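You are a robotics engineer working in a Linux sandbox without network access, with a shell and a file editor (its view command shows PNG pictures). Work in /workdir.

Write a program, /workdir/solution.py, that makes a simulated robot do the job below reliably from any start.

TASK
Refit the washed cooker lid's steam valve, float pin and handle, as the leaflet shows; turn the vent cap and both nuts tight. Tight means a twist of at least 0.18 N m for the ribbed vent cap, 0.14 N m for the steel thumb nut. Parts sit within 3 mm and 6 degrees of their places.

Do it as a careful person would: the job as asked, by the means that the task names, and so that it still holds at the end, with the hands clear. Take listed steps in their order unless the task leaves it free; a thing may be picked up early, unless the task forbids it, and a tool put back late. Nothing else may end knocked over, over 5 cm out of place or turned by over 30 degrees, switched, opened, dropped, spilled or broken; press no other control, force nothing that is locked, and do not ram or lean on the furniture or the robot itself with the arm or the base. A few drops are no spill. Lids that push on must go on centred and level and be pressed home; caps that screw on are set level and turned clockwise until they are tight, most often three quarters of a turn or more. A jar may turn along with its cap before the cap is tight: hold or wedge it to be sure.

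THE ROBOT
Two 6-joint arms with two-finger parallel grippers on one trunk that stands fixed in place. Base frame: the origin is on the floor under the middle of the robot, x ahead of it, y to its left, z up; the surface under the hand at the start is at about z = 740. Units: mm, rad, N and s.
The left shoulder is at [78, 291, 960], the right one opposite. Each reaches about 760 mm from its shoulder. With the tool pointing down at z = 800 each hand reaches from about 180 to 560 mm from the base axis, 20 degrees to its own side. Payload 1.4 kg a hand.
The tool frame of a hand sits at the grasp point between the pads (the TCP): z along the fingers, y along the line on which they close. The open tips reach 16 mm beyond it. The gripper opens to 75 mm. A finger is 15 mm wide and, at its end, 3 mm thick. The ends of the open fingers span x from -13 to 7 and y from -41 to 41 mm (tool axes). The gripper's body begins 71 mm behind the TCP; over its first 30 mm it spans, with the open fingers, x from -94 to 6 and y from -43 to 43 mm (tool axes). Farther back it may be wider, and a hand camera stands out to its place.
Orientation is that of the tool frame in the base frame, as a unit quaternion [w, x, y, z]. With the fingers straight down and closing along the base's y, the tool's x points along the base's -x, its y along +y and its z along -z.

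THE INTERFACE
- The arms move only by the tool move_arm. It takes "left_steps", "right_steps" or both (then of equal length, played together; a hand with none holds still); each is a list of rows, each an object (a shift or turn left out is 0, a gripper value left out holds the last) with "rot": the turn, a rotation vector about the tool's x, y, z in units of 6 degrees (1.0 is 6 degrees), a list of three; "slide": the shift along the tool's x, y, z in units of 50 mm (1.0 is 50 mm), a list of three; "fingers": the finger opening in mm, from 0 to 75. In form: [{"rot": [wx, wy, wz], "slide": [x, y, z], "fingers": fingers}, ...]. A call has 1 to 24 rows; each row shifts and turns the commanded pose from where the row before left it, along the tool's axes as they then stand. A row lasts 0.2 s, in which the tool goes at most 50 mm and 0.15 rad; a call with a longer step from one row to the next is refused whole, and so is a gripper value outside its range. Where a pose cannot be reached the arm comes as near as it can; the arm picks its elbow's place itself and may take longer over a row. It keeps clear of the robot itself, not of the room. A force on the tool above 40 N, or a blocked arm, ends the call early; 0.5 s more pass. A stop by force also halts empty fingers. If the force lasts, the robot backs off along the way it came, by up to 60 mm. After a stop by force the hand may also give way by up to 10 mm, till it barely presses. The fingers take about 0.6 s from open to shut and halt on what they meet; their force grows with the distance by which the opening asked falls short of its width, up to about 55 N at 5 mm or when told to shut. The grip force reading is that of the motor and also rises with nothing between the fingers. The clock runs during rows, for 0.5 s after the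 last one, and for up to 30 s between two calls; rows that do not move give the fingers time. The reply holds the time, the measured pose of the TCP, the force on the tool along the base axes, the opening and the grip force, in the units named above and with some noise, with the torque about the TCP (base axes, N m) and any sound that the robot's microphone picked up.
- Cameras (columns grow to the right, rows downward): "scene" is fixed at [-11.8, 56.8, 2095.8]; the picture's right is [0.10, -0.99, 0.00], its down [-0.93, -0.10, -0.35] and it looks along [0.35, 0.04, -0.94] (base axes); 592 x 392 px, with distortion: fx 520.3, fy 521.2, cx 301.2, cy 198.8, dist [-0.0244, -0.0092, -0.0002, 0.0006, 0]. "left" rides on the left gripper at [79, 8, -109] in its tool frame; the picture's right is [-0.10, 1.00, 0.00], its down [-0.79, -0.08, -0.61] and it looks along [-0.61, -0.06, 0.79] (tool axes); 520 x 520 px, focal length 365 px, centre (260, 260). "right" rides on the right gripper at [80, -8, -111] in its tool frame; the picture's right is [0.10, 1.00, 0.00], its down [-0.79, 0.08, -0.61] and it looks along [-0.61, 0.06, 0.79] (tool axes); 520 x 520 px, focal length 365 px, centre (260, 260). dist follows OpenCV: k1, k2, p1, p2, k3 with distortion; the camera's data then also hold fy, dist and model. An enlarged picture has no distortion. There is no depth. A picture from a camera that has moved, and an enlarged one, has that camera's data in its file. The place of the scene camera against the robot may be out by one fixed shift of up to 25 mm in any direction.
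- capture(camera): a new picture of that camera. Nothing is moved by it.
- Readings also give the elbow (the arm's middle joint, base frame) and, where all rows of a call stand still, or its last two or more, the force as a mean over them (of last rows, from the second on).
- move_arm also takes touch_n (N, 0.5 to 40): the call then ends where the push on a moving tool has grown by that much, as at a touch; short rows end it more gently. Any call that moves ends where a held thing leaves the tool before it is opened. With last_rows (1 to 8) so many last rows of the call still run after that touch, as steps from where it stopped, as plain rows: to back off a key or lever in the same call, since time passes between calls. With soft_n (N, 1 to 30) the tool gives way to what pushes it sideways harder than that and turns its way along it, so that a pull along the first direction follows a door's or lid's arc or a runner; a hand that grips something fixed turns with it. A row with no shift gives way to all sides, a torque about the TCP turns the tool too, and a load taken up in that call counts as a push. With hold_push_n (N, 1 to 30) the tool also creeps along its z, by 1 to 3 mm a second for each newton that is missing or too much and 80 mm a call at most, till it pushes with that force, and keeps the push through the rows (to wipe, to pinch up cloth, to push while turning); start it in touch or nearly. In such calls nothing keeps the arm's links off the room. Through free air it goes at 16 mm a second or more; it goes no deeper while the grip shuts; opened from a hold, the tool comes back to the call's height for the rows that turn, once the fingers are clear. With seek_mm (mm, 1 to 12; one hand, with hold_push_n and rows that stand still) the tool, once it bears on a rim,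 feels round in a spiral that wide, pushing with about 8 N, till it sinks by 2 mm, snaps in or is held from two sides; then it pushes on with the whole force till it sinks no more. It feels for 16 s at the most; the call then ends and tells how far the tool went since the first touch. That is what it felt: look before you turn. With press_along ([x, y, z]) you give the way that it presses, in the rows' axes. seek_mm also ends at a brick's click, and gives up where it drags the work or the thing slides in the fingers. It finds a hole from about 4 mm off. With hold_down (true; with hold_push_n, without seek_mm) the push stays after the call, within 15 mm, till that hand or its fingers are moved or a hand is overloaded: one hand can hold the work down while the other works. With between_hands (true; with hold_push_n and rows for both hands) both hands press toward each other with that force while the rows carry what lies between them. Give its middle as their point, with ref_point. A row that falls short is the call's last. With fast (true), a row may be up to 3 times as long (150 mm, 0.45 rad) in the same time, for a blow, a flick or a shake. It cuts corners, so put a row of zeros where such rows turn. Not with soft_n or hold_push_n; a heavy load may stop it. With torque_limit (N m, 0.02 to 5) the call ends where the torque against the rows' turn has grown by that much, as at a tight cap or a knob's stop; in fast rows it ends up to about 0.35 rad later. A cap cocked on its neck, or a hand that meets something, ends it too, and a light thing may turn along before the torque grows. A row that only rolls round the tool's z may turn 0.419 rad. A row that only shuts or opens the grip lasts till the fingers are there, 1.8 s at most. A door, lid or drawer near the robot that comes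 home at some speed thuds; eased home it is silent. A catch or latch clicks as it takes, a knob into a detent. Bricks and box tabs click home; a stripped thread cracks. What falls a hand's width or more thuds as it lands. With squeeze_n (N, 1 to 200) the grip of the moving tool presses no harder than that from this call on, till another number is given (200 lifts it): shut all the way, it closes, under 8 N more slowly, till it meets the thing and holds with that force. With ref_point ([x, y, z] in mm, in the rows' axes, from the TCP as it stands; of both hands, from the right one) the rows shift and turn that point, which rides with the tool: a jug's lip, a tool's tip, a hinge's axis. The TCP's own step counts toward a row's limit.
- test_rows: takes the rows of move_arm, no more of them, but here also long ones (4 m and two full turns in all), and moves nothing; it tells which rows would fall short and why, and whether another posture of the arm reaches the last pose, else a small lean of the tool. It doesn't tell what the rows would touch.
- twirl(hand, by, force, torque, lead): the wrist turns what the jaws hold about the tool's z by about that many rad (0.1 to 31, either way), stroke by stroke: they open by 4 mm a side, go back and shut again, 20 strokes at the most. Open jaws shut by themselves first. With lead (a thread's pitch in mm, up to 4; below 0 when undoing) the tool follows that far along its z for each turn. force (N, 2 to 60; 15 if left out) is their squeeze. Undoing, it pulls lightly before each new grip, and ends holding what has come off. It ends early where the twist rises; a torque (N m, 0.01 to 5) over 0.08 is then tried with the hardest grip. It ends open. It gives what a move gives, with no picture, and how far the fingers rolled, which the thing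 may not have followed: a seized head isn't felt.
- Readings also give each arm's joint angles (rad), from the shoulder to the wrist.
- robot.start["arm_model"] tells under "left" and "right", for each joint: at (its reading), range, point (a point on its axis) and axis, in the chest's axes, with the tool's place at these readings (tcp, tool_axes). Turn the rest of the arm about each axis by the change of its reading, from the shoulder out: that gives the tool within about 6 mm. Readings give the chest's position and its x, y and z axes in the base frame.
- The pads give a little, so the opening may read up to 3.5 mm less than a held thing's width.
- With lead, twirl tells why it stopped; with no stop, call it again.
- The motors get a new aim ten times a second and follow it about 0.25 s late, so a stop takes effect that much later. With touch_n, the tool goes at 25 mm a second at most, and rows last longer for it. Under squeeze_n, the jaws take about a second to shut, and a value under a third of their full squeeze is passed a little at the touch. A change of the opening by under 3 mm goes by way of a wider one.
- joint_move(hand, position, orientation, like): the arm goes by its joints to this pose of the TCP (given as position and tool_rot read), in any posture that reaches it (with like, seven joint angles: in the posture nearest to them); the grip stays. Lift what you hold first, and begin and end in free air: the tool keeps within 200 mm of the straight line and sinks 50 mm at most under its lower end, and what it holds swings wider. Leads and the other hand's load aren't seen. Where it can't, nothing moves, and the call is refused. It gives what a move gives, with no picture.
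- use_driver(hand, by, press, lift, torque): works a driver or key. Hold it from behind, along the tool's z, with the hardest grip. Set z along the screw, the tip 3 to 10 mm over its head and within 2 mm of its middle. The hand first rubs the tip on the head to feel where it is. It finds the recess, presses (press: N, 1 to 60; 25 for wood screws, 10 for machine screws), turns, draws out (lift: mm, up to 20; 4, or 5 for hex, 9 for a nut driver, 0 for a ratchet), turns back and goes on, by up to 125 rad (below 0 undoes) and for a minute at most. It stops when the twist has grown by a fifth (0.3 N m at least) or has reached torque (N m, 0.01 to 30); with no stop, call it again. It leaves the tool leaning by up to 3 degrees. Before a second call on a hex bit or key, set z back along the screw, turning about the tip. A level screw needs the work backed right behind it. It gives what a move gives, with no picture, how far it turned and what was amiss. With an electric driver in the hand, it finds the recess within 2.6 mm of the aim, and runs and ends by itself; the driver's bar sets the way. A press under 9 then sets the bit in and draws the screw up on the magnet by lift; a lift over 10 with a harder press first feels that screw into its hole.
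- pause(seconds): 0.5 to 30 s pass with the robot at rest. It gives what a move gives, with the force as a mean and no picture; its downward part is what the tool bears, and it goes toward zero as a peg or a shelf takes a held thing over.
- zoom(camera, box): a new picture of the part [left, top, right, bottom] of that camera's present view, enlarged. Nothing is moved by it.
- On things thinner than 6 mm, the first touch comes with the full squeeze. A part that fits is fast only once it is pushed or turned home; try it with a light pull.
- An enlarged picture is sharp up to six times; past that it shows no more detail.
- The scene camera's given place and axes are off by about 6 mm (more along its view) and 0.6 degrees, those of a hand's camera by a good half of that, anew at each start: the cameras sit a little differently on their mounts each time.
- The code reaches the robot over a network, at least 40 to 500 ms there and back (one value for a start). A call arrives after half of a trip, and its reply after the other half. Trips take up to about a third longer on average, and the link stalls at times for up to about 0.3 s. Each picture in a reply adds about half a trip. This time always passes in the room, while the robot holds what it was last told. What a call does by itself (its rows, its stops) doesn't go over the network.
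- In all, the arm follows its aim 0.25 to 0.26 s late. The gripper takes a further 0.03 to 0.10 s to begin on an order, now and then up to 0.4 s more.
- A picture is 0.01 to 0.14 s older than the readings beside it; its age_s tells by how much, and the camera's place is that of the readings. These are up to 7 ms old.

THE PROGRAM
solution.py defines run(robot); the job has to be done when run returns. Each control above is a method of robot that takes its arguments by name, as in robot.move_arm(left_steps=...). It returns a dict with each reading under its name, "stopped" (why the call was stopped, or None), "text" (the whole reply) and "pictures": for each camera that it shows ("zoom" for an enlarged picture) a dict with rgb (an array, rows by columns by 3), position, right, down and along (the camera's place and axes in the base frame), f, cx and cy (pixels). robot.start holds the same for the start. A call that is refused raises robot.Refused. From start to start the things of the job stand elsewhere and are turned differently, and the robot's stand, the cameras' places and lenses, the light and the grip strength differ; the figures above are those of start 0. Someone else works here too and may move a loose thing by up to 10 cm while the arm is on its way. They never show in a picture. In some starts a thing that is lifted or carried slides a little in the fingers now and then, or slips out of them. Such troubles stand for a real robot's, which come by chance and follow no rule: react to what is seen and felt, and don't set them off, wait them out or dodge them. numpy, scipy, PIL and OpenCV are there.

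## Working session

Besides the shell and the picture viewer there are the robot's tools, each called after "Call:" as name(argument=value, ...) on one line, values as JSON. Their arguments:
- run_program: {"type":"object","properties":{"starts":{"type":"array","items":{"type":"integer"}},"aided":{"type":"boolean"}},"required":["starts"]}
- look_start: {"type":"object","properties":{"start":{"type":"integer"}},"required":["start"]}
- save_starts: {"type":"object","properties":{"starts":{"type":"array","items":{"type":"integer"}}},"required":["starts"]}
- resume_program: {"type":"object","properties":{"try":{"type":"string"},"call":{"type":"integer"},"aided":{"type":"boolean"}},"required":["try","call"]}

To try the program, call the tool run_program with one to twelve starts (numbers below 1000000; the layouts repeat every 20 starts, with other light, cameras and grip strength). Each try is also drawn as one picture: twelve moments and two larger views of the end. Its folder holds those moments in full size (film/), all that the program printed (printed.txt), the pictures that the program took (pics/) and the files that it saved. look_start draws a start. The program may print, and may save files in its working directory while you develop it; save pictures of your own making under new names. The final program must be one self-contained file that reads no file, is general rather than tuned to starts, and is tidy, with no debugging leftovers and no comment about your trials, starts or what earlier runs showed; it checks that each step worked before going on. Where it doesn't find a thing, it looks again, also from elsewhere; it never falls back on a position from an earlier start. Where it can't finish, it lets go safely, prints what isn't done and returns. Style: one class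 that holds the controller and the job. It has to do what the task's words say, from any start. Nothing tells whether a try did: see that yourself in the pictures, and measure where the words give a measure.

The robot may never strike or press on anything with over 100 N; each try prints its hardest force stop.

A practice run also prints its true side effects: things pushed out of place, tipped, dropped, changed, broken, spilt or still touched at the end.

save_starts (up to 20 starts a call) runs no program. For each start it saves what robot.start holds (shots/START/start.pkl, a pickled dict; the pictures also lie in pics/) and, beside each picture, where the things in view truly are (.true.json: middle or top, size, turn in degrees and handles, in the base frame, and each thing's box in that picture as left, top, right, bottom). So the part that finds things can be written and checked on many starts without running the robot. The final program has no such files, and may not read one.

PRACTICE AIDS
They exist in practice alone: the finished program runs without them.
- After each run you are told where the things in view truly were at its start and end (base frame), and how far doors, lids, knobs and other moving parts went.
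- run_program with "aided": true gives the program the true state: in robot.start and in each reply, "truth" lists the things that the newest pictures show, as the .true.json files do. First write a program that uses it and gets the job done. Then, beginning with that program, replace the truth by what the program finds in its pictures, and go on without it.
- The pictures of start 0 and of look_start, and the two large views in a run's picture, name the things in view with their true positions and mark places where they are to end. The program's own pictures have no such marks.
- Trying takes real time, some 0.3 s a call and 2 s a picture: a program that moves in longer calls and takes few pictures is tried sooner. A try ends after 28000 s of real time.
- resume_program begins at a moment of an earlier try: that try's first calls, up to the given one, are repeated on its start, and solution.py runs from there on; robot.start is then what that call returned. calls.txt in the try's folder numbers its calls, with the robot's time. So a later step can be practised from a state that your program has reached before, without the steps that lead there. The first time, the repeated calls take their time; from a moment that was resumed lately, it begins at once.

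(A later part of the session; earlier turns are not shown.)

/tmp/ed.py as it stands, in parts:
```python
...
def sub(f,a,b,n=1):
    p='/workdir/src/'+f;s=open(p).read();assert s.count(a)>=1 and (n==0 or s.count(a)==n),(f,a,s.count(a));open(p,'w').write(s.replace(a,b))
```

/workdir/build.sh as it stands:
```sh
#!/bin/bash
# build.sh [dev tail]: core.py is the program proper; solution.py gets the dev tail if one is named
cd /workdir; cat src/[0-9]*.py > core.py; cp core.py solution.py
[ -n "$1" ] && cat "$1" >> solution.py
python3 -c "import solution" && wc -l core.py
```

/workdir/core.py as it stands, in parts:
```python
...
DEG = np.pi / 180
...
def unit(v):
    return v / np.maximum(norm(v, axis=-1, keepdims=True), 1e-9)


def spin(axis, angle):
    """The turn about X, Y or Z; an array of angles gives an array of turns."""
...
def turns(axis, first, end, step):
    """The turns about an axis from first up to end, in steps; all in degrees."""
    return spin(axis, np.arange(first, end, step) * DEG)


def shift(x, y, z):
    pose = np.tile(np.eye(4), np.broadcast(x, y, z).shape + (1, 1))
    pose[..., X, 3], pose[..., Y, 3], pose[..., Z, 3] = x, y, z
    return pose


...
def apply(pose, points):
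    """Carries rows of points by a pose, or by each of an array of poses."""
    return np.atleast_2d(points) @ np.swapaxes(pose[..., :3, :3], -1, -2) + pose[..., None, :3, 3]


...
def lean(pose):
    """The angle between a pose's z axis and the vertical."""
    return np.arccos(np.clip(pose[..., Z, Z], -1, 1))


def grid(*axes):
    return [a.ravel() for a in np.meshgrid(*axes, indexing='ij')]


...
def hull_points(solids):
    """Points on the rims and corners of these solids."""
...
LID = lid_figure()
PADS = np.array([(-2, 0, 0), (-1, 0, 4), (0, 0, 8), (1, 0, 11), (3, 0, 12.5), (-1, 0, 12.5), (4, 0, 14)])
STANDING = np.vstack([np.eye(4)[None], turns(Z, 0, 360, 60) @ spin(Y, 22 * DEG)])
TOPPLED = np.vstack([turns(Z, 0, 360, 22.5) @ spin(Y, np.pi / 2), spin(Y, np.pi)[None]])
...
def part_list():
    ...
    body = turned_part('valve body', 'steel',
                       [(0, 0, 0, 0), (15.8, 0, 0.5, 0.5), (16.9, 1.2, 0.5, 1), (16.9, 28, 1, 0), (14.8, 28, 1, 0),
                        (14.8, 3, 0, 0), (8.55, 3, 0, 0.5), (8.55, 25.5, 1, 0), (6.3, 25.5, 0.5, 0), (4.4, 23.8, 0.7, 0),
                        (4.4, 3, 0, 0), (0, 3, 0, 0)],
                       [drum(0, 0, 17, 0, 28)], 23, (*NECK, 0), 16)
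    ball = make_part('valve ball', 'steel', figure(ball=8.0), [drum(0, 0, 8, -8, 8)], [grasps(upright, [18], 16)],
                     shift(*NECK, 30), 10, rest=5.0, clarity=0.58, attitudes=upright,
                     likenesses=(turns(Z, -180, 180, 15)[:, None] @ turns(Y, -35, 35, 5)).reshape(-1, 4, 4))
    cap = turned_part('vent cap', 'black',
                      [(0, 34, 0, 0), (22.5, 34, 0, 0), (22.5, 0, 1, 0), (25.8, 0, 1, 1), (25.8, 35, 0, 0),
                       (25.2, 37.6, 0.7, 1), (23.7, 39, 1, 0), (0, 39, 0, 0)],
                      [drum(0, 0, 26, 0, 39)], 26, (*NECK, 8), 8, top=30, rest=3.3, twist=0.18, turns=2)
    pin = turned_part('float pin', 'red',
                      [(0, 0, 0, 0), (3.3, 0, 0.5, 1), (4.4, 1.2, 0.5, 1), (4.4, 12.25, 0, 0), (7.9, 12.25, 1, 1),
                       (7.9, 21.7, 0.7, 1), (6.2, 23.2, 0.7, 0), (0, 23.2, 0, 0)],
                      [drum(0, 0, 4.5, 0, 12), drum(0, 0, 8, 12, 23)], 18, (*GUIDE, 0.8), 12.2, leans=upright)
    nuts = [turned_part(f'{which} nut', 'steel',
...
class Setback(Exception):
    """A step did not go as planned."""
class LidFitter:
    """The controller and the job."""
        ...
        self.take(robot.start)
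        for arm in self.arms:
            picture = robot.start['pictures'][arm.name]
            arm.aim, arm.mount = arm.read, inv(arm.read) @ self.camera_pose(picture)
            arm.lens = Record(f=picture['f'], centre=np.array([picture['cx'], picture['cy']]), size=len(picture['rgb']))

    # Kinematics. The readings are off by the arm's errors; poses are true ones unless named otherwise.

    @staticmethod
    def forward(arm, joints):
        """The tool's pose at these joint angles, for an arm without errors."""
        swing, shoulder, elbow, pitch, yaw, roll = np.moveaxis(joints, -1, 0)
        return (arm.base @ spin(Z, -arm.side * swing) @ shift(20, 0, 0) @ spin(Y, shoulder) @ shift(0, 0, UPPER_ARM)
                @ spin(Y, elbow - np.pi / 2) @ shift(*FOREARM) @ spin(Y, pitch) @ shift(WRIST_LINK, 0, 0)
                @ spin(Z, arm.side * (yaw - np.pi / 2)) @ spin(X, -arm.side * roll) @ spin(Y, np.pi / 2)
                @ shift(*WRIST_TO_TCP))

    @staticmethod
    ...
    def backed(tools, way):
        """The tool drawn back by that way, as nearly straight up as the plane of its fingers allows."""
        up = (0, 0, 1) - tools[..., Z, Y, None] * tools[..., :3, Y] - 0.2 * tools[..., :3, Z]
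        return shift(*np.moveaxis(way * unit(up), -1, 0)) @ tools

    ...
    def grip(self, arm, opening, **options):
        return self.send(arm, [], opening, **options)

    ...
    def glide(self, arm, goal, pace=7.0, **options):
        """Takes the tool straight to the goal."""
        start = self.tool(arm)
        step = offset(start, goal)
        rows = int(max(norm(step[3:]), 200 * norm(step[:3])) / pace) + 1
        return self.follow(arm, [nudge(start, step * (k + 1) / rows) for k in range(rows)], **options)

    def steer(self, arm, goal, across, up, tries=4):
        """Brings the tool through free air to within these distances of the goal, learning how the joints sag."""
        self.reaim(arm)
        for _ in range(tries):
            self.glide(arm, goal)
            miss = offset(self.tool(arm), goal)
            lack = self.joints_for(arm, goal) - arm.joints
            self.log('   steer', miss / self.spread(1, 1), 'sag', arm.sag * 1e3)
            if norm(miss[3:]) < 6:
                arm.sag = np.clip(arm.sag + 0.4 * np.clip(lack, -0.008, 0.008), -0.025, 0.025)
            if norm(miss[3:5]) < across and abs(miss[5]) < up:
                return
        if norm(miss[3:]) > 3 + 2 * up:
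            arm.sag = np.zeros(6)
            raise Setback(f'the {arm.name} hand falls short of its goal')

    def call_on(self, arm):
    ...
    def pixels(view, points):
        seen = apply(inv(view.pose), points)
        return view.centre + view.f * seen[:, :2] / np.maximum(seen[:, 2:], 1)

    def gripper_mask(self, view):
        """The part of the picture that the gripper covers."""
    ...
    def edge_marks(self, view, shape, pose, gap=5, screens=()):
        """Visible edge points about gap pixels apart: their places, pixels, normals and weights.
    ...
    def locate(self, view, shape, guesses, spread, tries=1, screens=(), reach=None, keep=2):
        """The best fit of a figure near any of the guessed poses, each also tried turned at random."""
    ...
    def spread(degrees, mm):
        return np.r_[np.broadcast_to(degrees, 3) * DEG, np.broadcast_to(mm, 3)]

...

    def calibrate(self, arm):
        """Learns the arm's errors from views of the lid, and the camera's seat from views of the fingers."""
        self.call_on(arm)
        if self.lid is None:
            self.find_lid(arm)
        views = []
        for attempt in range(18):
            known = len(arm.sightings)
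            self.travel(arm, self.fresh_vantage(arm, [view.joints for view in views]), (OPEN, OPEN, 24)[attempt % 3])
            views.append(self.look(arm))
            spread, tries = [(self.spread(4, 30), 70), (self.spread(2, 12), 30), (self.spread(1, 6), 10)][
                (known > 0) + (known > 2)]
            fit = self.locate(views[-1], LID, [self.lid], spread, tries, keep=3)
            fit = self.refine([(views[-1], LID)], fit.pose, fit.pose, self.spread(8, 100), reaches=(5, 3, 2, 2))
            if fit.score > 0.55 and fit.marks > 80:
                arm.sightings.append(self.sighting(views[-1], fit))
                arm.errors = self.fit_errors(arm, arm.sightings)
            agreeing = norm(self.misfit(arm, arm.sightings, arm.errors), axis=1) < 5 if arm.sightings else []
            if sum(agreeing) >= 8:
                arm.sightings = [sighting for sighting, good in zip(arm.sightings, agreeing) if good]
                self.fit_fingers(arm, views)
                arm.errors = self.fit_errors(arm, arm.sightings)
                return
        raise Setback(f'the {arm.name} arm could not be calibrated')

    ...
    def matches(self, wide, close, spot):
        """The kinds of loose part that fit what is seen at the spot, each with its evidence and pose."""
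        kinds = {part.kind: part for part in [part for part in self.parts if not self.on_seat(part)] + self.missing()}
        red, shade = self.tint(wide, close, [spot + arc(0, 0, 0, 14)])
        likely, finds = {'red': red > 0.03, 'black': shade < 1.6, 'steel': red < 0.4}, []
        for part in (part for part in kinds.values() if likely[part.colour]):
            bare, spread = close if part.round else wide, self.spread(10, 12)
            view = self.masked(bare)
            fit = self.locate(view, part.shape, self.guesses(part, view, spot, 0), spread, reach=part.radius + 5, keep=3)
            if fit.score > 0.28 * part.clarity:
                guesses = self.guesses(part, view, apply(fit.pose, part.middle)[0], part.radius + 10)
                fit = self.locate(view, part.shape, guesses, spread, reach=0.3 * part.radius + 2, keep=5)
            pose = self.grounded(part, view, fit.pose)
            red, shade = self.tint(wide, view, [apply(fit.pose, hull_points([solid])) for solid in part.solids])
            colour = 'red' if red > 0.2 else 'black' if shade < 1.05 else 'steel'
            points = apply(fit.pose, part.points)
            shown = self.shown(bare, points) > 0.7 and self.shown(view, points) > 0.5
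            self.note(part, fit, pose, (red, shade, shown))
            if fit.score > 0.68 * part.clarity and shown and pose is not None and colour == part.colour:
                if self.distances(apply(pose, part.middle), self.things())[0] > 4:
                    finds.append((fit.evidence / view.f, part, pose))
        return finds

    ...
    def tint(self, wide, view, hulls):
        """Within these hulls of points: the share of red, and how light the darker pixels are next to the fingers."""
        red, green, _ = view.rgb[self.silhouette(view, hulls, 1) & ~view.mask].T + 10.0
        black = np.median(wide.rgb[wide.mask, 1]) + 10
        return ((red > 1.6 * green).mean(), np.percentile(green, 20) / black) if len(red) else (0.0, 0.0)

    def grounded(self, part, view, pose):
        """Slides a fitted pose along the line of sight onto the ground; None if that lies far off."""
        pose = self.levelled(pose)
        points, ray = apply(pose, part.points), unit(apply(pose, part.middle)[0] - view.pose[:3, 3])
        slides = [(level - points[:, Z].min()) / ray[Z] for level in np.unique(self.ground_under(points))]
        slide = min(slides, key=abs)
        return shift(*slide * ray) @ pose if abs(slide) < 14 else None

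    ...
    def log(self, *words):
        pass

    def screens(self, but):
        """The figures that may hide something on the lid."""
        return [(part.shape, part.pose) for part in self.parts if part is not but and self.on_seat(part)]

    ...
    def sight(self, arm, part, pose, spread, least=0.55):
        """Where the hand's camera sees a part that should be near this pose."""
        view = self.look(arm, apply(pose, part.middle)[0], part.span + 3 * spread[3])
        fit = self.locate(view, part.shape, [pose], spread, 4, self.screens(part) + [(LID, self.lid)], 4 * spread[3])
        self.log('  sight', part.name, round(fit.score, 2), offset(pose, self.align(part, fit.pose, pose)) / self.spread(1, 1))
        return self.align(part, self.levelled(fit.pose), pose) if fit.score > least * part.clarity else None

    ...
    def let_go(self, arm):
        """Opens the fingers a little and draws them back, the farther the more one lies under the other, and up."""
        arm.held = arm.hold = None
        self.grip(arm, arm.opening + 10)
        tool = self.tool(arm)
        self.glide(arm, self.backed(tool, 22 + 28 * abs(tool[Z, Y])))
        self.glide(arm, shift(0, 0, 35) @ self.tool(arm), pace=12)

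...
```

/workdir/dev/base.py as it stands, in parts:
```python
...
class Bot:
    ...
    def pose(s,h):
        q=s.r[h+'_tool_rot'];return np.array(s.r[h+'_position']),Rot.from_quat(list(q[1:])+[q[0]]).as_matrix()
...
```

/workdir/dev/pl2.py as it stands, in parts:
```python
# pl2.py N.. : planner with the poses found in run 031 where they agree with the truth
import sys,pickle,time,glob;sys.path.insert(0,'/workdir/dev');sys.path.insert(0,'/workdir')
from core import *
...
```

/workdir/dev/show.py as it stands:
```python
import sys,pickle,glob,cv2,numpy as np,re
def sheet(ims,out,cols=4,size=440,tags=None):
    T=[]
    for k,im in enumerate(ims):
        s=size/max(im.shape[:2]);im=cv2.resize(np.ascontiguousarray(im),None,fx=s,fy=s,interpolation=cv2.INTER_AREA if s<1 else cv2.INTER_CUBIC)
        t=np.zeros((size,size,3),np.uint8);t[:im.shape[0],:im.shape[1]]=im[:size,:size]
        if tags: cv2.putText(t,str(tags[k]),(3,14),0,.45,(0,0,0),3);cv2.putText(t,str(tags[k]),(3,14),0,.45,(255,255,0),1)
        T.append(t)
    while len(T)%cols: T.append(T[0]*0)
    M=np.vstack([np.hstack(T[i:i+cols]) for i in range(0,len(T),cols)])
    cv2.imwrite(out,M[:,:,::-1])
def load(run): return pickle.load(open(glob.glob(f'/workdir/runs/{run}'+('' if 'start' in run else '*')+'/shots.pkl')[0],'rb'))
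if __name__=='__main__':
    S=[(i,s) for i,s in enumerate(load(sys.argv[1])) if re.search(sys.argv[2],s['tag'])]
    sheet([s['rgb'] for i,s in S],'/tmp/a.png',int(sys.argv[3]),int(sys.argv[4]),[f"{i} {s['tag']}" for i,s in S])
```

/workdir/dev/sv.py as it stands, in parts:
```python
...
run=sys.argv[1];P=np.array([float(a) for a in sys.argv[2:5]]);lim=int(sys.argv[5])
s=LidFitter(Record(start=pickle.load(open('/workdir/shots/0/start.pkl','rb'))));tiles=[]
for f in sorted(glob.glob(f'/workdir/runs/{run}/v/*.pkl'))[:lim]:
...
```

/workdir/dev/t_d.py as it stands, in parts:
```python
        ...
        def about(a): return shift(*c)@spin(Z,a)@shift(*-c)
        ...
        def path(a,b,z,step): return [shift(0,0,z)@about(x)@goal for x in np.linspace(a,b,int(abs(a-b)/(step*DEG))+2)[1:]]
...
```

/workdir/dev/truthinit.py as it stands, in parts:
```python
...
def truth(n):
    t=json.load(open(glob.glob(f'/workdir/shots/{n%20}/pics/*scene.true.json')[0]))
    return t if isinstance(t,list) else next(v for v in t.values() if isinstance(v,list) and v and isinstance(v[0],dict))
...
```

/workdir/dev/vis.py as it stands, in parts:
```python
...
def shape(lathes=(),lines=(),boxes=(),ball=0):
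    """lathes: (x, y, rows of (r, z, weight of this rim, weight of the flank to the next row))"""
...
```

View /tmp/a.png

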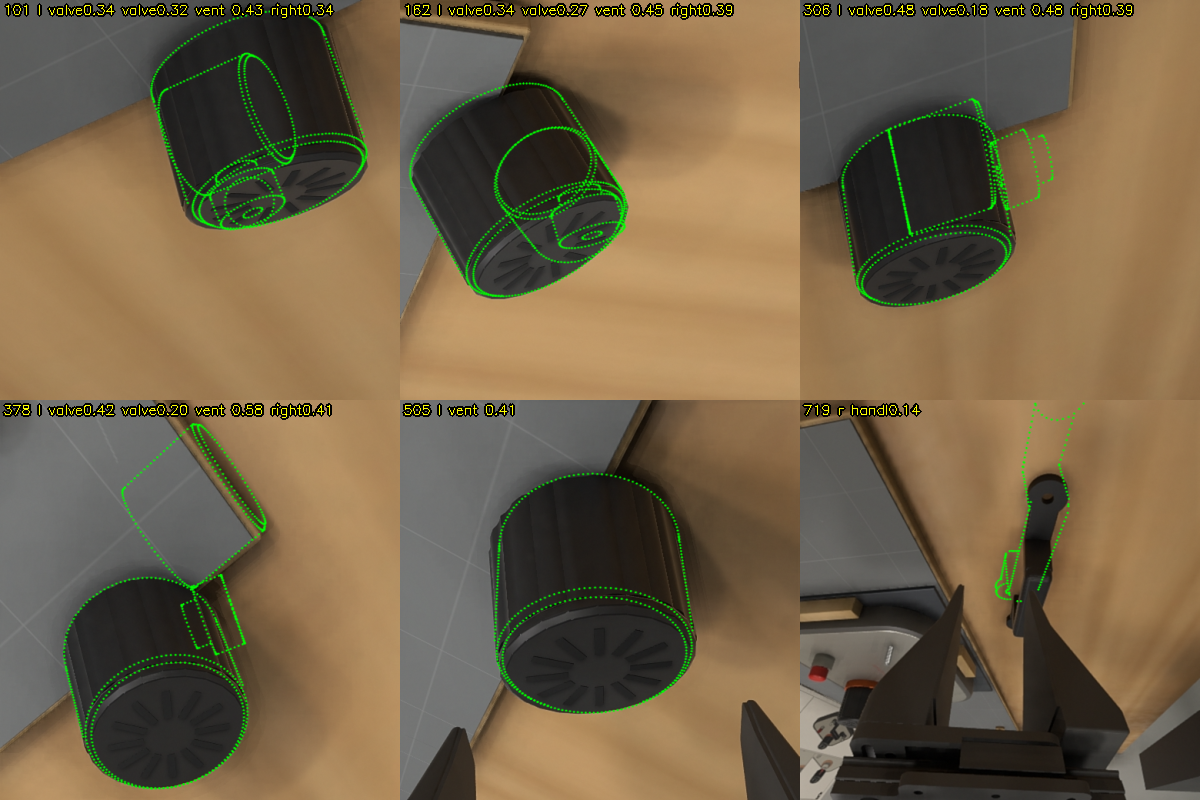

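```bash
cd /workdir; ./build.sh >/dev/null; cat > /tmp/q.py <<'E'
import sys,glob,pickle,numpy as np,cv2,time
sys.path[:0]=['/workdir','/workdir/dev']
from core import *
from show import sheet
np.set_printoptions(precision=2,suppress=True,linewidth=200)
s=LidFitter(Record(start=pickle.load(open('/workdir/shots/0/start.pkl','rb'))));cap=s.parts[3];ims=[];tags=[]
for i in (101,162,306,378,505,514):
    d=pickle.load(open(f'/workdir/runs/036_start85/v/{i:04d}.pkl','rb'));v=Record(**d);v.rgb=cv2.imdecode(d['png'],1);v.maps={};v.mask=s.gripper_mask(v);s.lid=d['lid']
    f0=max([f for f in d['fits'] if f['name']=='vent cap'],key=lambda f:f['score']);m=apply(f0['pose'],cap.middle)[0]
    A=np.vstack([turns(Z,0,360,20)@spin(Y,l*DEG) for l in (12,20,28,36)]);ray=unit(m-v.pose[:3,3])
    G=np.vstack([shift(*(m+k*ray))@A@shift(*-cap.middle) for k in (-15,0,15)])
    f=s.locate(v,cap.shape,G,s.spread(10,12),reach=8,keep=25)
    print(i,round(f0['score'],2),f0['pose'][:3,2],m,'->',round(f.score,2),f.pose[:3,2],apply(f.pose,cap.middle)[0],round(lean(f.pose)/DEG))
    im=v.rgb.copy();im=(255*(im/255.)**.6).astype('uint8')
    for p in s.edge_marks(v,cap.shape,f.pose)[1]: cv2.circle(im,tuple(np.round(p*8).astype(int)),6,(0,255,0),-1,cv2.LINE_AA,3)
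    ims.append(im);tags.append(str(i))
sheet(ims,'/tmp/a.png',3,440,tags)
E
OMP_NUM_THREADS=1 python3 /tmp/q.py
```

```text
101 0.43 [-0.09  0.34  0.94] [462.25 546.3  765.18] -> 0.82 [0.01 0.41 0.91] [459.55 539.88 772.93] 24
162 0.45 [-0.09  0.36  0.93] [460.59 540.08 771.  ] -> 0.83 [0.01 0.41 0.91] [459.92 540.51 772.83] 24
306 0.48 [0.06 0.36 0.93] [460.03 546.77 768.09] -> 0.81 [0.   0.41 0.91] [460.63 542.33 773.8 ] 24
378 0.58 [-0.08  0.32  0.95] [460.01 541.32 772.7 ] -> 0.76 [-0.    0.41  0.91] [460.69 541.95 772.  ] 24
505 0.43 [-0.1   0.34  0.94] [464.3  540.11 769.98] -> 0.63 [0.   0.4  0.92] [460.47 541.14 773.11] 23
514 0.41 [-0.09  0.34  0.94] [462.59 546.42 766.87] -> 0.85 [0.   0.41 0.91] [460.03 541.78 773.36] 24
```

View /tmp/a.png

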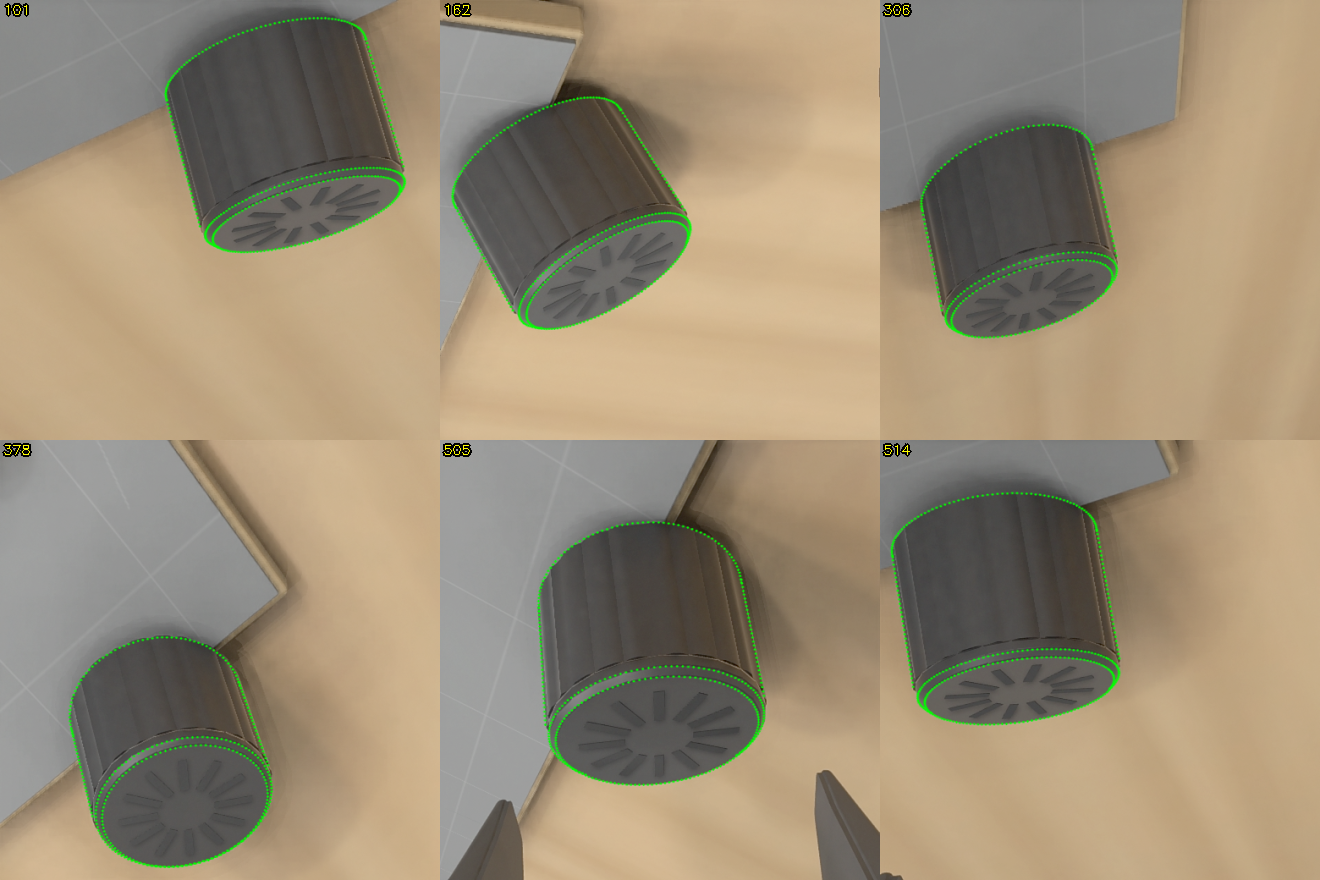

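```bash
cd /workdir; cp core.py /tmp/core_old.py; cd /tmp; cat > /tmp/e3.py <<'E'
from ed import sub
sub('17_parts.py',"turns(Z, 0, 360, 60) @ spin(Y, 22 * DEG)","turns(Z, 0, 360, 45) @ spin(Y, 22 * DEG)")
sub('30_see.py','''    @staticmethod
    def spread(degrees, mm):''','''    def polish(self, view, part, fit, screens=()):
        """A middling fit may have caught the wrong edges, so it is tried again from poses round about."""
        if not 0.42 < fit.score / part.clarity < 0.8:
            return fit
        again = self.locate(view, part.shape, [fit.pose], self.spread(5, 9), 20, screens, reach=6, keep=6)
        return again if again.score > fit.score + 0.08 else fit

    @staticmethod
    def spread(degrees, mm):''')
sub('45_search.py','''            pose = self.grounded(part, view, fit.pose)
            red, shade = self.tint(wide, view, [apply(fit.pose, hull_points([solid])) for solid in part.solids])
            colour = 'red' if red > 0.2 else 'black' if shade < 1.05 else 'steel'
            points = apply(fit.pose, part.points)
''','''            red, shade = self.tint(wide, view, [apply(fit.pose, hull_points([solid])) for solid in part.solids])
            if part.colour != ('red' if red > 0.2 else 'black' if shade < 1.05 else 'steel'):
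                continue
            fit = fit if part.shape.ball else self.polish(view, part, fit)
            pose, points = self.grounded(part, view, fit.pose), apply(fit.pose, part.points)
''')
sub('45_search.py'," and pose is not None and colour == part.colour:"," and pose is not None:")
sub('60_hand.py','''        fit = self.locate(view, part.shape, [pose], spread, 4, self.screens(part) + [(LID, self.lid)], 4 * spread[3])
''','''        screens = self.screens(part) + [(LID, self.lid)]
        fit = self.locate(view, part.shape, [pose], spread, 4, screens, 4 * spread[3])
        if spread[3] > 3:
            fit = self.polish(view, part, fit, screens)
''')
sub('20_arm.py','''        for _ in range(tries):
            self.glide(arm, goal)''','''        for attempt in range(1, tries + 3):
            self.glide(arm, goal)''')
sub('20_arm.py','''            if norm(miss[3:5]) < across and abs(miss[5]) < up:
                return
        if norm(miss[3:]) > 3 + 2 * up:
            arm.sag = np.zeros(6)
            raise Setback(f'the {arm.name} hand falls short of its goal')
''','''            if norm(miss[3:5]) < across and abs(miss[5]) < up or attempt >= tries and norm(miss[3:]) < 2 + 1.5 * up:
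                return
        if norm(miss[3:]) > 3 + 2 * up:
            arm.sag = np.zeros(6)
            raise Setback(f'the {arm.name} hand falls short of its goal')
''')
sub('60_hand.py','''        """Opens the fingers a little and draws them back, the farther the more one lies under the other, and up."""
        arm.held = arm.hold = None
        self.grip(arm, arm.opening + 10)
        tool = self.tool(arm)
        self.glide(arm, self.backed(tool, 22 + 28 * abs(tool[Z, Y])))
''','''        """Opens the fingers and draws them back and up; wider and farther if one of them lies under the part."""
        arm.held = arm.hold = None
        canted = self.tool(arm)[Z, Y] ** 2
        self.grip(arm, arm.opening + 10 + 18 * canted, rest=2 + int(4 * canted))
        self.glide(arm, self.backed(self.tool(arm), 22 + 28 * canted))
''')
E
python3 e3.py; cd /workdir; python3 - <<'E'
p='dev/t_f.py';s=open(p).read()
s=s.replace("        def calibrate(","""        def steer(s,*a):
            try: return super().steer(*a)
            except Setback: s.log('TEXT',repr(s.reply['text']));raise
        def calibrate(""")
open(p,'w').write(s)
E
./build.sh dev/t_f.py; cat > dev/rs.py <<'E'
# rs.py module RUN_start.. : replays matches() on the saved search views, with nothing known; counts true and false finds
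import sys,glob,pickle,numpy as np,cv2,time,importlib,collections
sys.path[:0]=['/workdir','/workdir/dev','/tmp']
C=importlib.import_module(sys.argv[1]);import truthinit
from numpy.linalg import norm
np.set_printoptions(precision=0,suppress=True,linewidth=200)
for run in sys.argv[2:]:
    s=C.LidFitter(C.Record(start=pickle.load(open('/workdir/shots/0/start.pkl','rb'))));n=int(run.split('start')[1]);T=truthinit.truth(n)
    hit=collections.Counter();miss=collections.Counter();bad=[];t0=time.process_time();k=0
    for f in sorted(glob.glob(f'/workdir/runs/{run}/v/*.pkl')):
        d=pickle.load(open(f,'rb'))
        if d['step'].endswith('pick') or k>32: break
        if d['step']!='search': continue
        v=C.Record(**d);v.rgb=cv2.imdecode(d['png'],1);v.maps={};v.mask=s.gripper_mask(v);s.lid=d['lid']
        if d['point'] is None: wide=v;continue
        k+=1;F=s.matches(wide,v,d['point']);near=min(T,key=lambda t:norm((np.array(t['centre'])-d['point'])[:2]))
        if F:
            _,p,pose=max(F,key=lambda f:f[0]);m=C.apply(pose,p.middle)[0]
            if any(p.kind in t['name'].split() and norm(m-t['centre'])<12 for t in T): hit[p.kind]+=1
            else: bad.append((d['id'],p.kind,m))
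        elif norm((np.array(near['centre'])-d['point'])[:2])<(45 if 'handle' in near['name'] else 25): miss[near['name'].split()[-1]]+=1
    print(run,k,'views',sum(hit.values()),'hits; missed',dict(miss),'false',bad,f'{time.process_time()-t0:.0f}s',flush=True)
E
R=$(cd runs; ls -d 036_*); export OMP_NUM_THREADS=1; (timeout 570 python3 dev/rs.py core_old $R > /tmp/p1 2>&1 & timeout 570 python3 dev/rs.py core $R > /tmp/p2 2>&1; wait); cat /tmp/p1; echo; cat /tmp/p2
```

```text
1532 core.py
036_start81 13 views 8 hits; missed {} false [] 31s
036_start82 13 views 9 hits; missed {'ring': 1, 'handle': 1} false [] 45s
036_start83 9 views 8 hits; missed {} false [] 30s
036_start84 26 views 10 hits; missed {'handle': 2} false [(80, 'ball', array([545., 486., 748.])), (109, 'ball', array([556., 474., 748.])), (110, 'ball', array([557., 474., 748.]))] 90s
036_start85 33 views 10 hits; missed {'cap': 3, 'handle': 2} false [] 138s
036_start86 33 views 14 hits; missed {'ring': 1, 'handle': 1} false [] 104s
036_start88 18 views 9 hits; missed {} false [(130, 'body', array([257.,  72., 758.])), (131, 'body', array([257.,  72., 757.]))] 47s
036_start89 17 views 12 hits; missed {} false [] 50s

036_start81 13 views 8 hits; missed {} false [] 32s
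036_start82 13 views 9 hits; missed {'ring': 1, 'handle': 1} false [] 44s
036_start83 9 views 8 hits; missed {} false [] 32s
036_start84 26 views 10 hits; missed {'handle': 2} false [(80, 'ball', array([545., 486., 748.])), (109, 'ball', array([556., 474., 748.])), (110, 'ball', array([557., 474., 748.]))] 92s
036_start85 33 views 29 hits; missed {'handle': 2} false [] 137s
036_start86 33 views 14 hits; missed {'ring': 1, 'handle': 1} false [] 111s
036_start88 18 views 9 hits; missed {} false [(131, 'body', array([257.,  72., 757.]))] 52s
036_start89 17 views 12 hits; missed {} false [] 56s
```

```bash
cd /workdir; grep -E "^\[13[01] " runs/036_start88/log.txt | cut -c1-120; python3 dev/vv.py '036_start88:129,130,131' 3 440
```

```text
[130 459s]   kind valve body 0.57 107 True [0.   1.62 1.  ] 92.0 [256.23  79.74 766.75]
[131 483s]   kind valve body 0.58 100 True [0.   1.71 1.  ] 92.0 [256.29  80.13 767.14]
```

View /tmp/a.png

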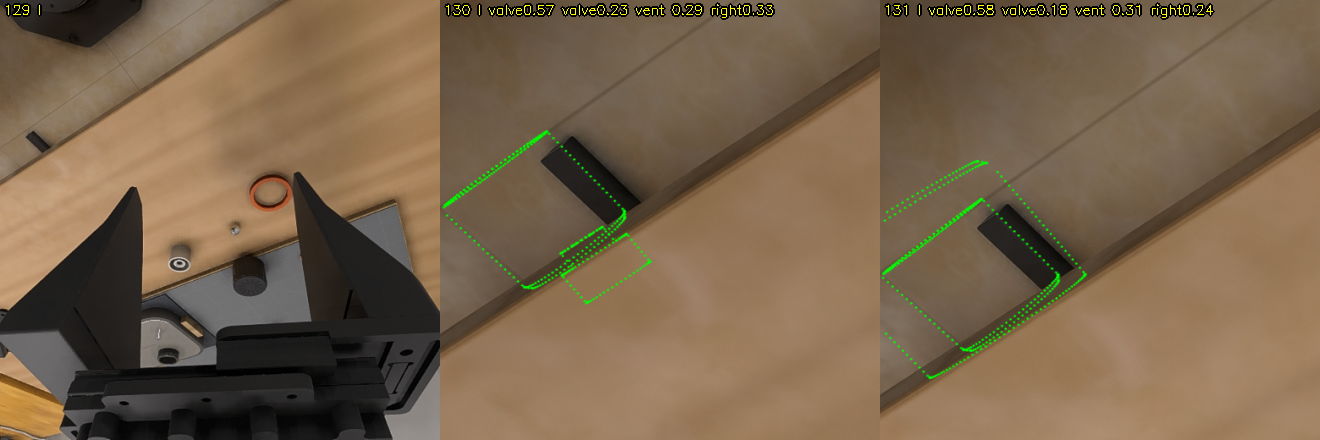

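```bash
cd /workdir; cat > /tmp/q.py <<'E'
import sys,glob,pickle,numpy as np,cv2
sys.path[:0]=['/workdir','/workdir/dev']
from core import *
s=LidFitter(Record(start=pickle.load(open('/workdir/shots/0/start.pkl','rb'))));tiles=[]
for run in ('036_start88','036_start84','036_start86','036_start85'):
    acc=np.zeros((330,700,3));w=np.zeros((330,700,1))+1e-6
    for f in sorted(glob.glob(f'/workdir/runs/{run}/v/*.pkl')):
        d=pickle.load(open(f,'rb'))
        if d['step'] not in('search',) or d['point'] is not None: continue
        v=Record(**d);v.rgb=cv2.imdecode(d['png'],1);v.mask=s.gripper_mask(v);L=d['lid'][:3,3]
        x,y=grid(L[0]+200-2*np.arange(330),L[1]+800-2*np.arange(700));P=np.c_[x,y,0*x+740];u=s.pixels(v,P).astype('f4').reshape(330,700,2)
        m=cv2.remap((~v.mask).astype('f4'),u,None,cv2.INTER_LINEAR)[...,None]*(apply(inv(v.pose),P)[:,2]>50).reshape(330,700,1)/norm(P-v.pose[:3,3],axis=1).reshape(330,700,1)**6*1e15
        acc+=m*cv2.remap(v.rgb,u,None,cv2.INTER_LINEAR);w+=m
    im=(acc/w).astype('uint8').copy()
    for k in (-300,-350,-400): cv2.line(im,(0,(200-k)//2),(30,(200-k)//2),(0,255,0));cv2.line(im,(400,(200-k)//2),(420,(200-k)//2),(0,255,0))
    tiles.append(im)
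cv2.imwrite('/tmp/a.png',np.vstack([np.hstack(tiles[:2]),np.hstack(tiles[2:])])[...,::-1])
E
python3 /tmp/q.py
```

```text
(no output)
```

View /tmp/a.png

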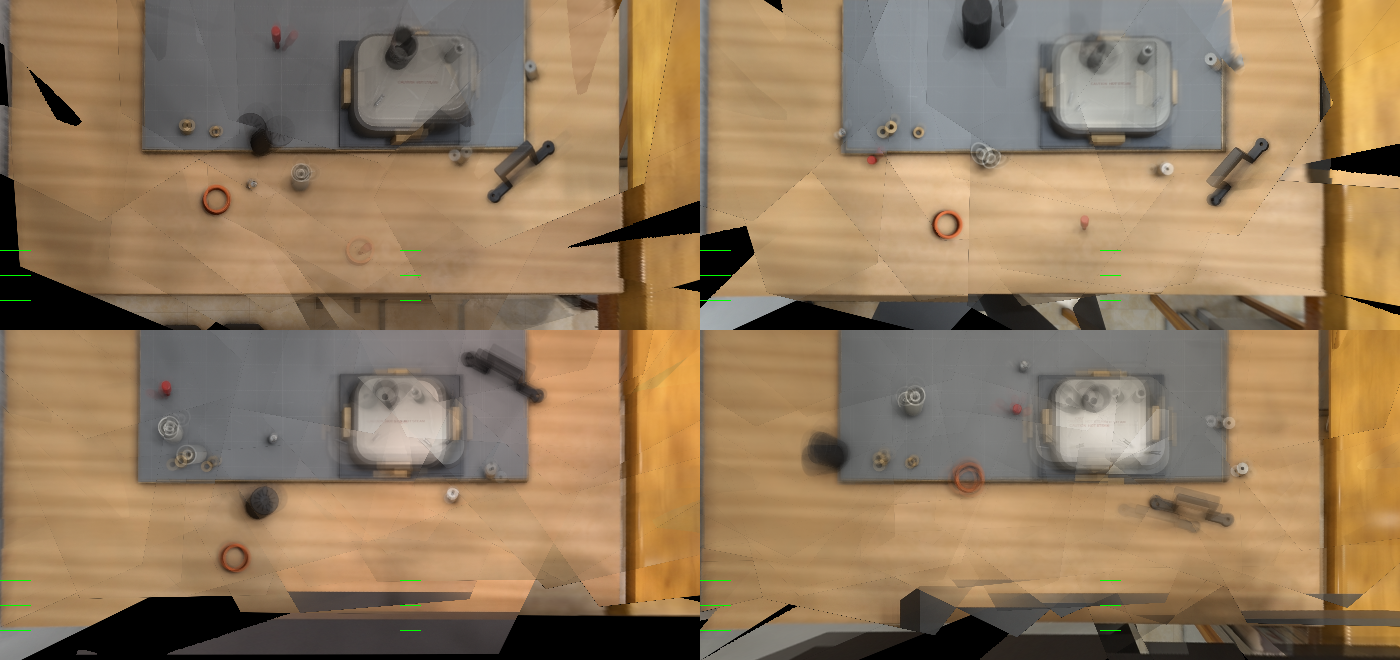

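```bash
cd /workdir; ls; wc -l src/*; cat build.sh; cat src/10_head.py src/15_things.py
```

```text
build.sh
core.py
dev
kin0.py
mont.py
pics
runs
shots
solution.py
src
start0
  120 src/10_head.py
   51 src/15_things.py
  110 src/17_parts.py
  227 src/20_arm.py
  241 src/30_see.py
  159 src/40_room.py
  160 src/45_search.py
   93 src/50_plan.py
  368 src/60_hand.py
    3 src/90_tail.py
 1532 total
#!/bin/bash
# build.sh [dev tail]: core.py is the program proper; solution.py gets the dev tail if one is named
cd /workdir; cat src/[0-9]*.py > core.py; cp core.py solution.py
[ -n "$1" ] && cat "$1" >> solution.py
python3 -c "import solution" && wc -l core.py
"""Refits the steam valve, the float pin and the handle of a cooker lid.

Each arm calibrates itself on the lid with its hand camera. Parts are found and measured by fitting
their outlines to pictures, steered onto their places by sight, and checked after they are let go.
Poses are 4 x 4 matrices in the base frame; units are mm, rad, N and s.
"""
from contextlib import suppress
from types import SimpleNamespace as Record

import cv2
import numpy as np
from numpy.linalg import inv, norm
from scipy.optimize import least_squares
from scipy.spatial.distance import cdist
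from scipy.spatial.transform import Rotation

X, Y, Z = 0, 1, 2
DEG = np.pi / 180
BOX_EDGES = np.array([np.roll((0, a, b), axis) for axis in (X, Y, Z) for a in (1, -1) for b in (1, -1)])


def unit(v):
    return v / np.maximum(norm(v, axis=-1, keepdims=True), 1e-9)


def spin(axis, angle):
    """The turn about X, Y or Z; an array of angles gives an array of turns."""
    i, j = (axis + 1) % 3, (axis + 2) % 3
    pose = np.tile(np.eye(4), np.shape(angle) + (1, 1))
    pose[..., i, i] = pose[..., j, j] = np.cos(angle)
    pose[..., j, i], pose[..., i, j] = np.sin(angle), -np.sin(angle)
    return pose


def turns(axis, first, end, step):
    """The turns about an axis from first up to end, in steps; all in degrees."""
    return spin(axis, np.arange(first, end, step) * DEG)


def shift(x, y, z):
    pose = np.tile(np.eye(4), np.broadcast(x, y, z).shape + (1, 1))
    pose[..., X, 3], pose[..., Y, 3], pose[..., Z, 3] = x, y, z
    return pose


def frame(axes, origin):
    pose = shift(*origin)
    pose[:3, :3] = axes
    return pose


def apply(pose, points):
    """Carries rows of points by a pose, or by each of an array of poses."""
    return np.atleast_2d(points) @ np.swapaxes(pose[..., :3, :3], -1, -2) + pose[..., None, :3, 3]


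def nudge(pose, step):
    """Turns a pose about its origin by the rotation vector step[:3] and shifts it by step[3:]."""
    return frame(cv2.Rodrigues(np.array(step[:3], float))[0] @ pose[:3, :3], pose[:3, 3] + step[3:])


def offset(pose, goal):
    """The step that nudges pose onto goal."""
    turn = Rotation.from_matrix(goal[..., :3, :3] @ np.swapaxes(pose[..., :3, :3], -1, -2)).as_rotvec()
    return np.concatenate([turn, goal[..., :3, 3] - pose[..., :3, 3]], axis=-1)


def lean(pose):
    """The angle between a pose's z axis and the vertical."""
    return np.arccos(np.clip(pose[..., Z, Z], -1, 1))


def grid(*axes):
    return [a.ravel() for a in np.meshgrid(*axes, indexing='ij')]


def arc(x, y, z, radius, start=0.0, end=2 * np.pi, pieces=48):
    a = np.linspace(start, end, pieces + 1)
    return np.column_stack([x + radius * np.cos(a), y + radius * np.sin(a), np.full(len(a), z)])


def block(low, high, bevel=0.0):
    """A box with its edges along the axes, rounded off with the radius bevel."""
    return Record(pose=shift(*np.add(low, high) / 2), half=np.abs(np.subtract(high, low)) / 2, bevel=bevel, round=False)


def drum(x, y, radius, bottom, top):
    """An upright cylinder."""
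    return Record(pose=shift(x, y, (bottom + top) / 2), half=np.array([radius, (top - bottom) / 2]), round=True)


def hull_points(solids):
    """Points on the rims and corners of these solids."""
    points = []
    for solid in solids:
        if solid.round:
            points += [apply(solid.pose, arc(0, 0, end * solid.half[1], solid.half[0], pieces=24)) for end in (1, -1)]
        else:
            points.append(apply(solid.pose, np.column_stack(grid(*[(-half, half) for half in solid.half]))))
    return np.vstack(points)


def figure(lathes=(), lines=(), blocks=(), ball=0.0):
    """What a thing looks like: turned bodies, weighted edge lines, boxes, a ball.

    A lathe is (x, y, profile), with rows (radius, z, weight of that rim, weight of the flank above).
    """
    lines, turned = [(np.array(line, float), weight) for line, weight in lines], []
    for x, y, profile in lathes:
        profile = np.array(profile, float)
        floor = profile[:, 1].min() - 0.5
        section = np.zeros((int(np.ptp(profile[:, 1]) * 10) + 11, int(profile[:, 0].max() * 10) + 16), np.uint8)
        corners = np.column_stack([np.where(profile[:, 0] > 0, profile[:, 0] + 1, 0), profile[:, 1] - floor])
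        cv2.fillPoly(section, [np.round(corners * 10).astype(np.int32)], 1)
        section = cv2.erode(section, np.ones((5, 5), np.uint8))[:, 10:] > 0
        turned.append(Record(origin=np.array([x, y, 0.0]), profile=profile, floor=floor, section=section))
        lines += [(arc(x, y, z, radius), weight) for radius, z, weight, _ in profile if weight]
    return Record(lathes=turned, lines=lines, blocks=blocks, ball=ball)


# The robot.
SIDE = {'left': 1, 'right': -1}
UPPER_ARM, FOREARM, WRIST_LINK, WRIST_TO_TCP = 264.0, (245.0, 0, 60.0), 74.0, (44.0, 0, 166.33)
JOINT_LOW = np.array([-2.583, -1.536, 0.3, -1.536, 0.035, -2.059])
JOINT_HIGH = np.array([3.019, 2.059, 3.054, 1.536, 3.107, 2.059])
PARKED = np.array([-0.5, -0.1, 1.9, 1.2, 1.57, 0.0])
AHEAD = np.array([0, 0.4, 1.4, np.pi - 1.8, np.pi / 2, 0])  # The posture in which an arm reads its place best.
STRAIGHT, LEAST_BEND = np.arctan2(FOREARM[Z], FOREARM[X]), 0.28
OPEN = 75.0
FRICTION_LAG = 0.0045
GEAR_PLAY = np.array([0.0027, 0, 0, 0, 0, 0])
# Cross-sections of a finger: z, x of its front and its back edge, thickness.
FINGER = np.array([(-62, 11, -84, 25), (-35, 10, -51, 14), (-10, 8.6, -26.5, 6), (10.4, 7.6, -10.3, 3.5),
                   (16.2, 6.5, -3.7, 3)])
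# Spread of an arm's errors: six joint offsets, then turn and shift of its hand and of its base.
ARM_SPREAD = np.array([0.015, 0.01, 0.01, 0.06, 0.06, 0.06] + [0.005] * 3 + [1.5] * 3 + [0.01] * 3 + [20.0] * 3)

# The lid, measured from the middle of its plate's top, and the levels under it.
PLATE_Z, BOARD_Z, TABLE_Z = 777.5, 752.0, 740.0
NECK, GUIDE, STUDS = (40, 35), (40, -55), ((-40, 72), (-40, -72))
PLATE, MAT = np.array([85, 110]), np.array([102, 126])
BOARD, HOLDERS = ((-105, -250), (195, 510)), ((-66, 428, 14), (-69, 373, 7))


def finger_figure(opening):
    edges = [([(7.44, 1.38, 15), (8.77, 6.34, -15.7), (10.6, 21.4, -55)], 1), ([(6, 0.2, 16.4), (6, 1.3, 16.4)], 3),
             ([(-3.7, 0, 15), (-10.3, 0, 10.4), (-26.5, 0.42, -10), (-51.2, 2.4, -35)], 1)]
    return figure(lines=[(np.add(line, (0, opening / 2, 0)) * (1, side, 1), weight)
                         for line, weight in edges for side in (1, -1)])


def finger_screen(opening):
    """The fingers, as boxes that hide what lies behind them."""
    return figure(blocks=[block((back, side * (opening / 2 + 0.5), near), (front, side * (opening / 2 + thick), far))
                          for (near, front, back, thick), far in zip(FINGER, FINGER[1:, 0]) for side in (1, -1)])


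def lid_figure():
    neck = [(17.4, 0, 0, 0), (20.85, 0, 1, 1), (20.85, 8, 0, 0), (21.15, 9, 0, 1), (21.15, 15, 0, 0), (19.75, 16, 0.5, 0),
            (18.4, 16, 0.5, 0), (17.4, 15, 0.5, 0)]
    guide = [(5, 0, 0, 0), (9.46, 0, 0.7, 1), (9.46, 13, 1, 0), (6.4, 13, 1, 0), (5.2, 11.8, 1, 0)]
    stud = [(0, 0, 0, 0), (2.98, 0, 0.5, 1), (2.98, 16.5, 0, 1), (2, 18, 1, 0), (0, 18, 0, 0)]
    rim = np.vstack([arc(45.1 * x, 70.1 * y, -0.1, 31.6, k * np.pi / 2, (k + 1) * np.pi / 2, 6)
                     for k, (x, y) in enumerate([(1, 1), (-1, 1), (-1, -1), (1, -1)])])
    return figure([(*NECK, neck), (*GUIDE, guide)] + [(*place, stud) for place in STUDS],
                  [(np.vstack([rim, rim[:1]]), 1), (arc(*NECK, 0, 6), 1)])


LID = lid_figure()
```

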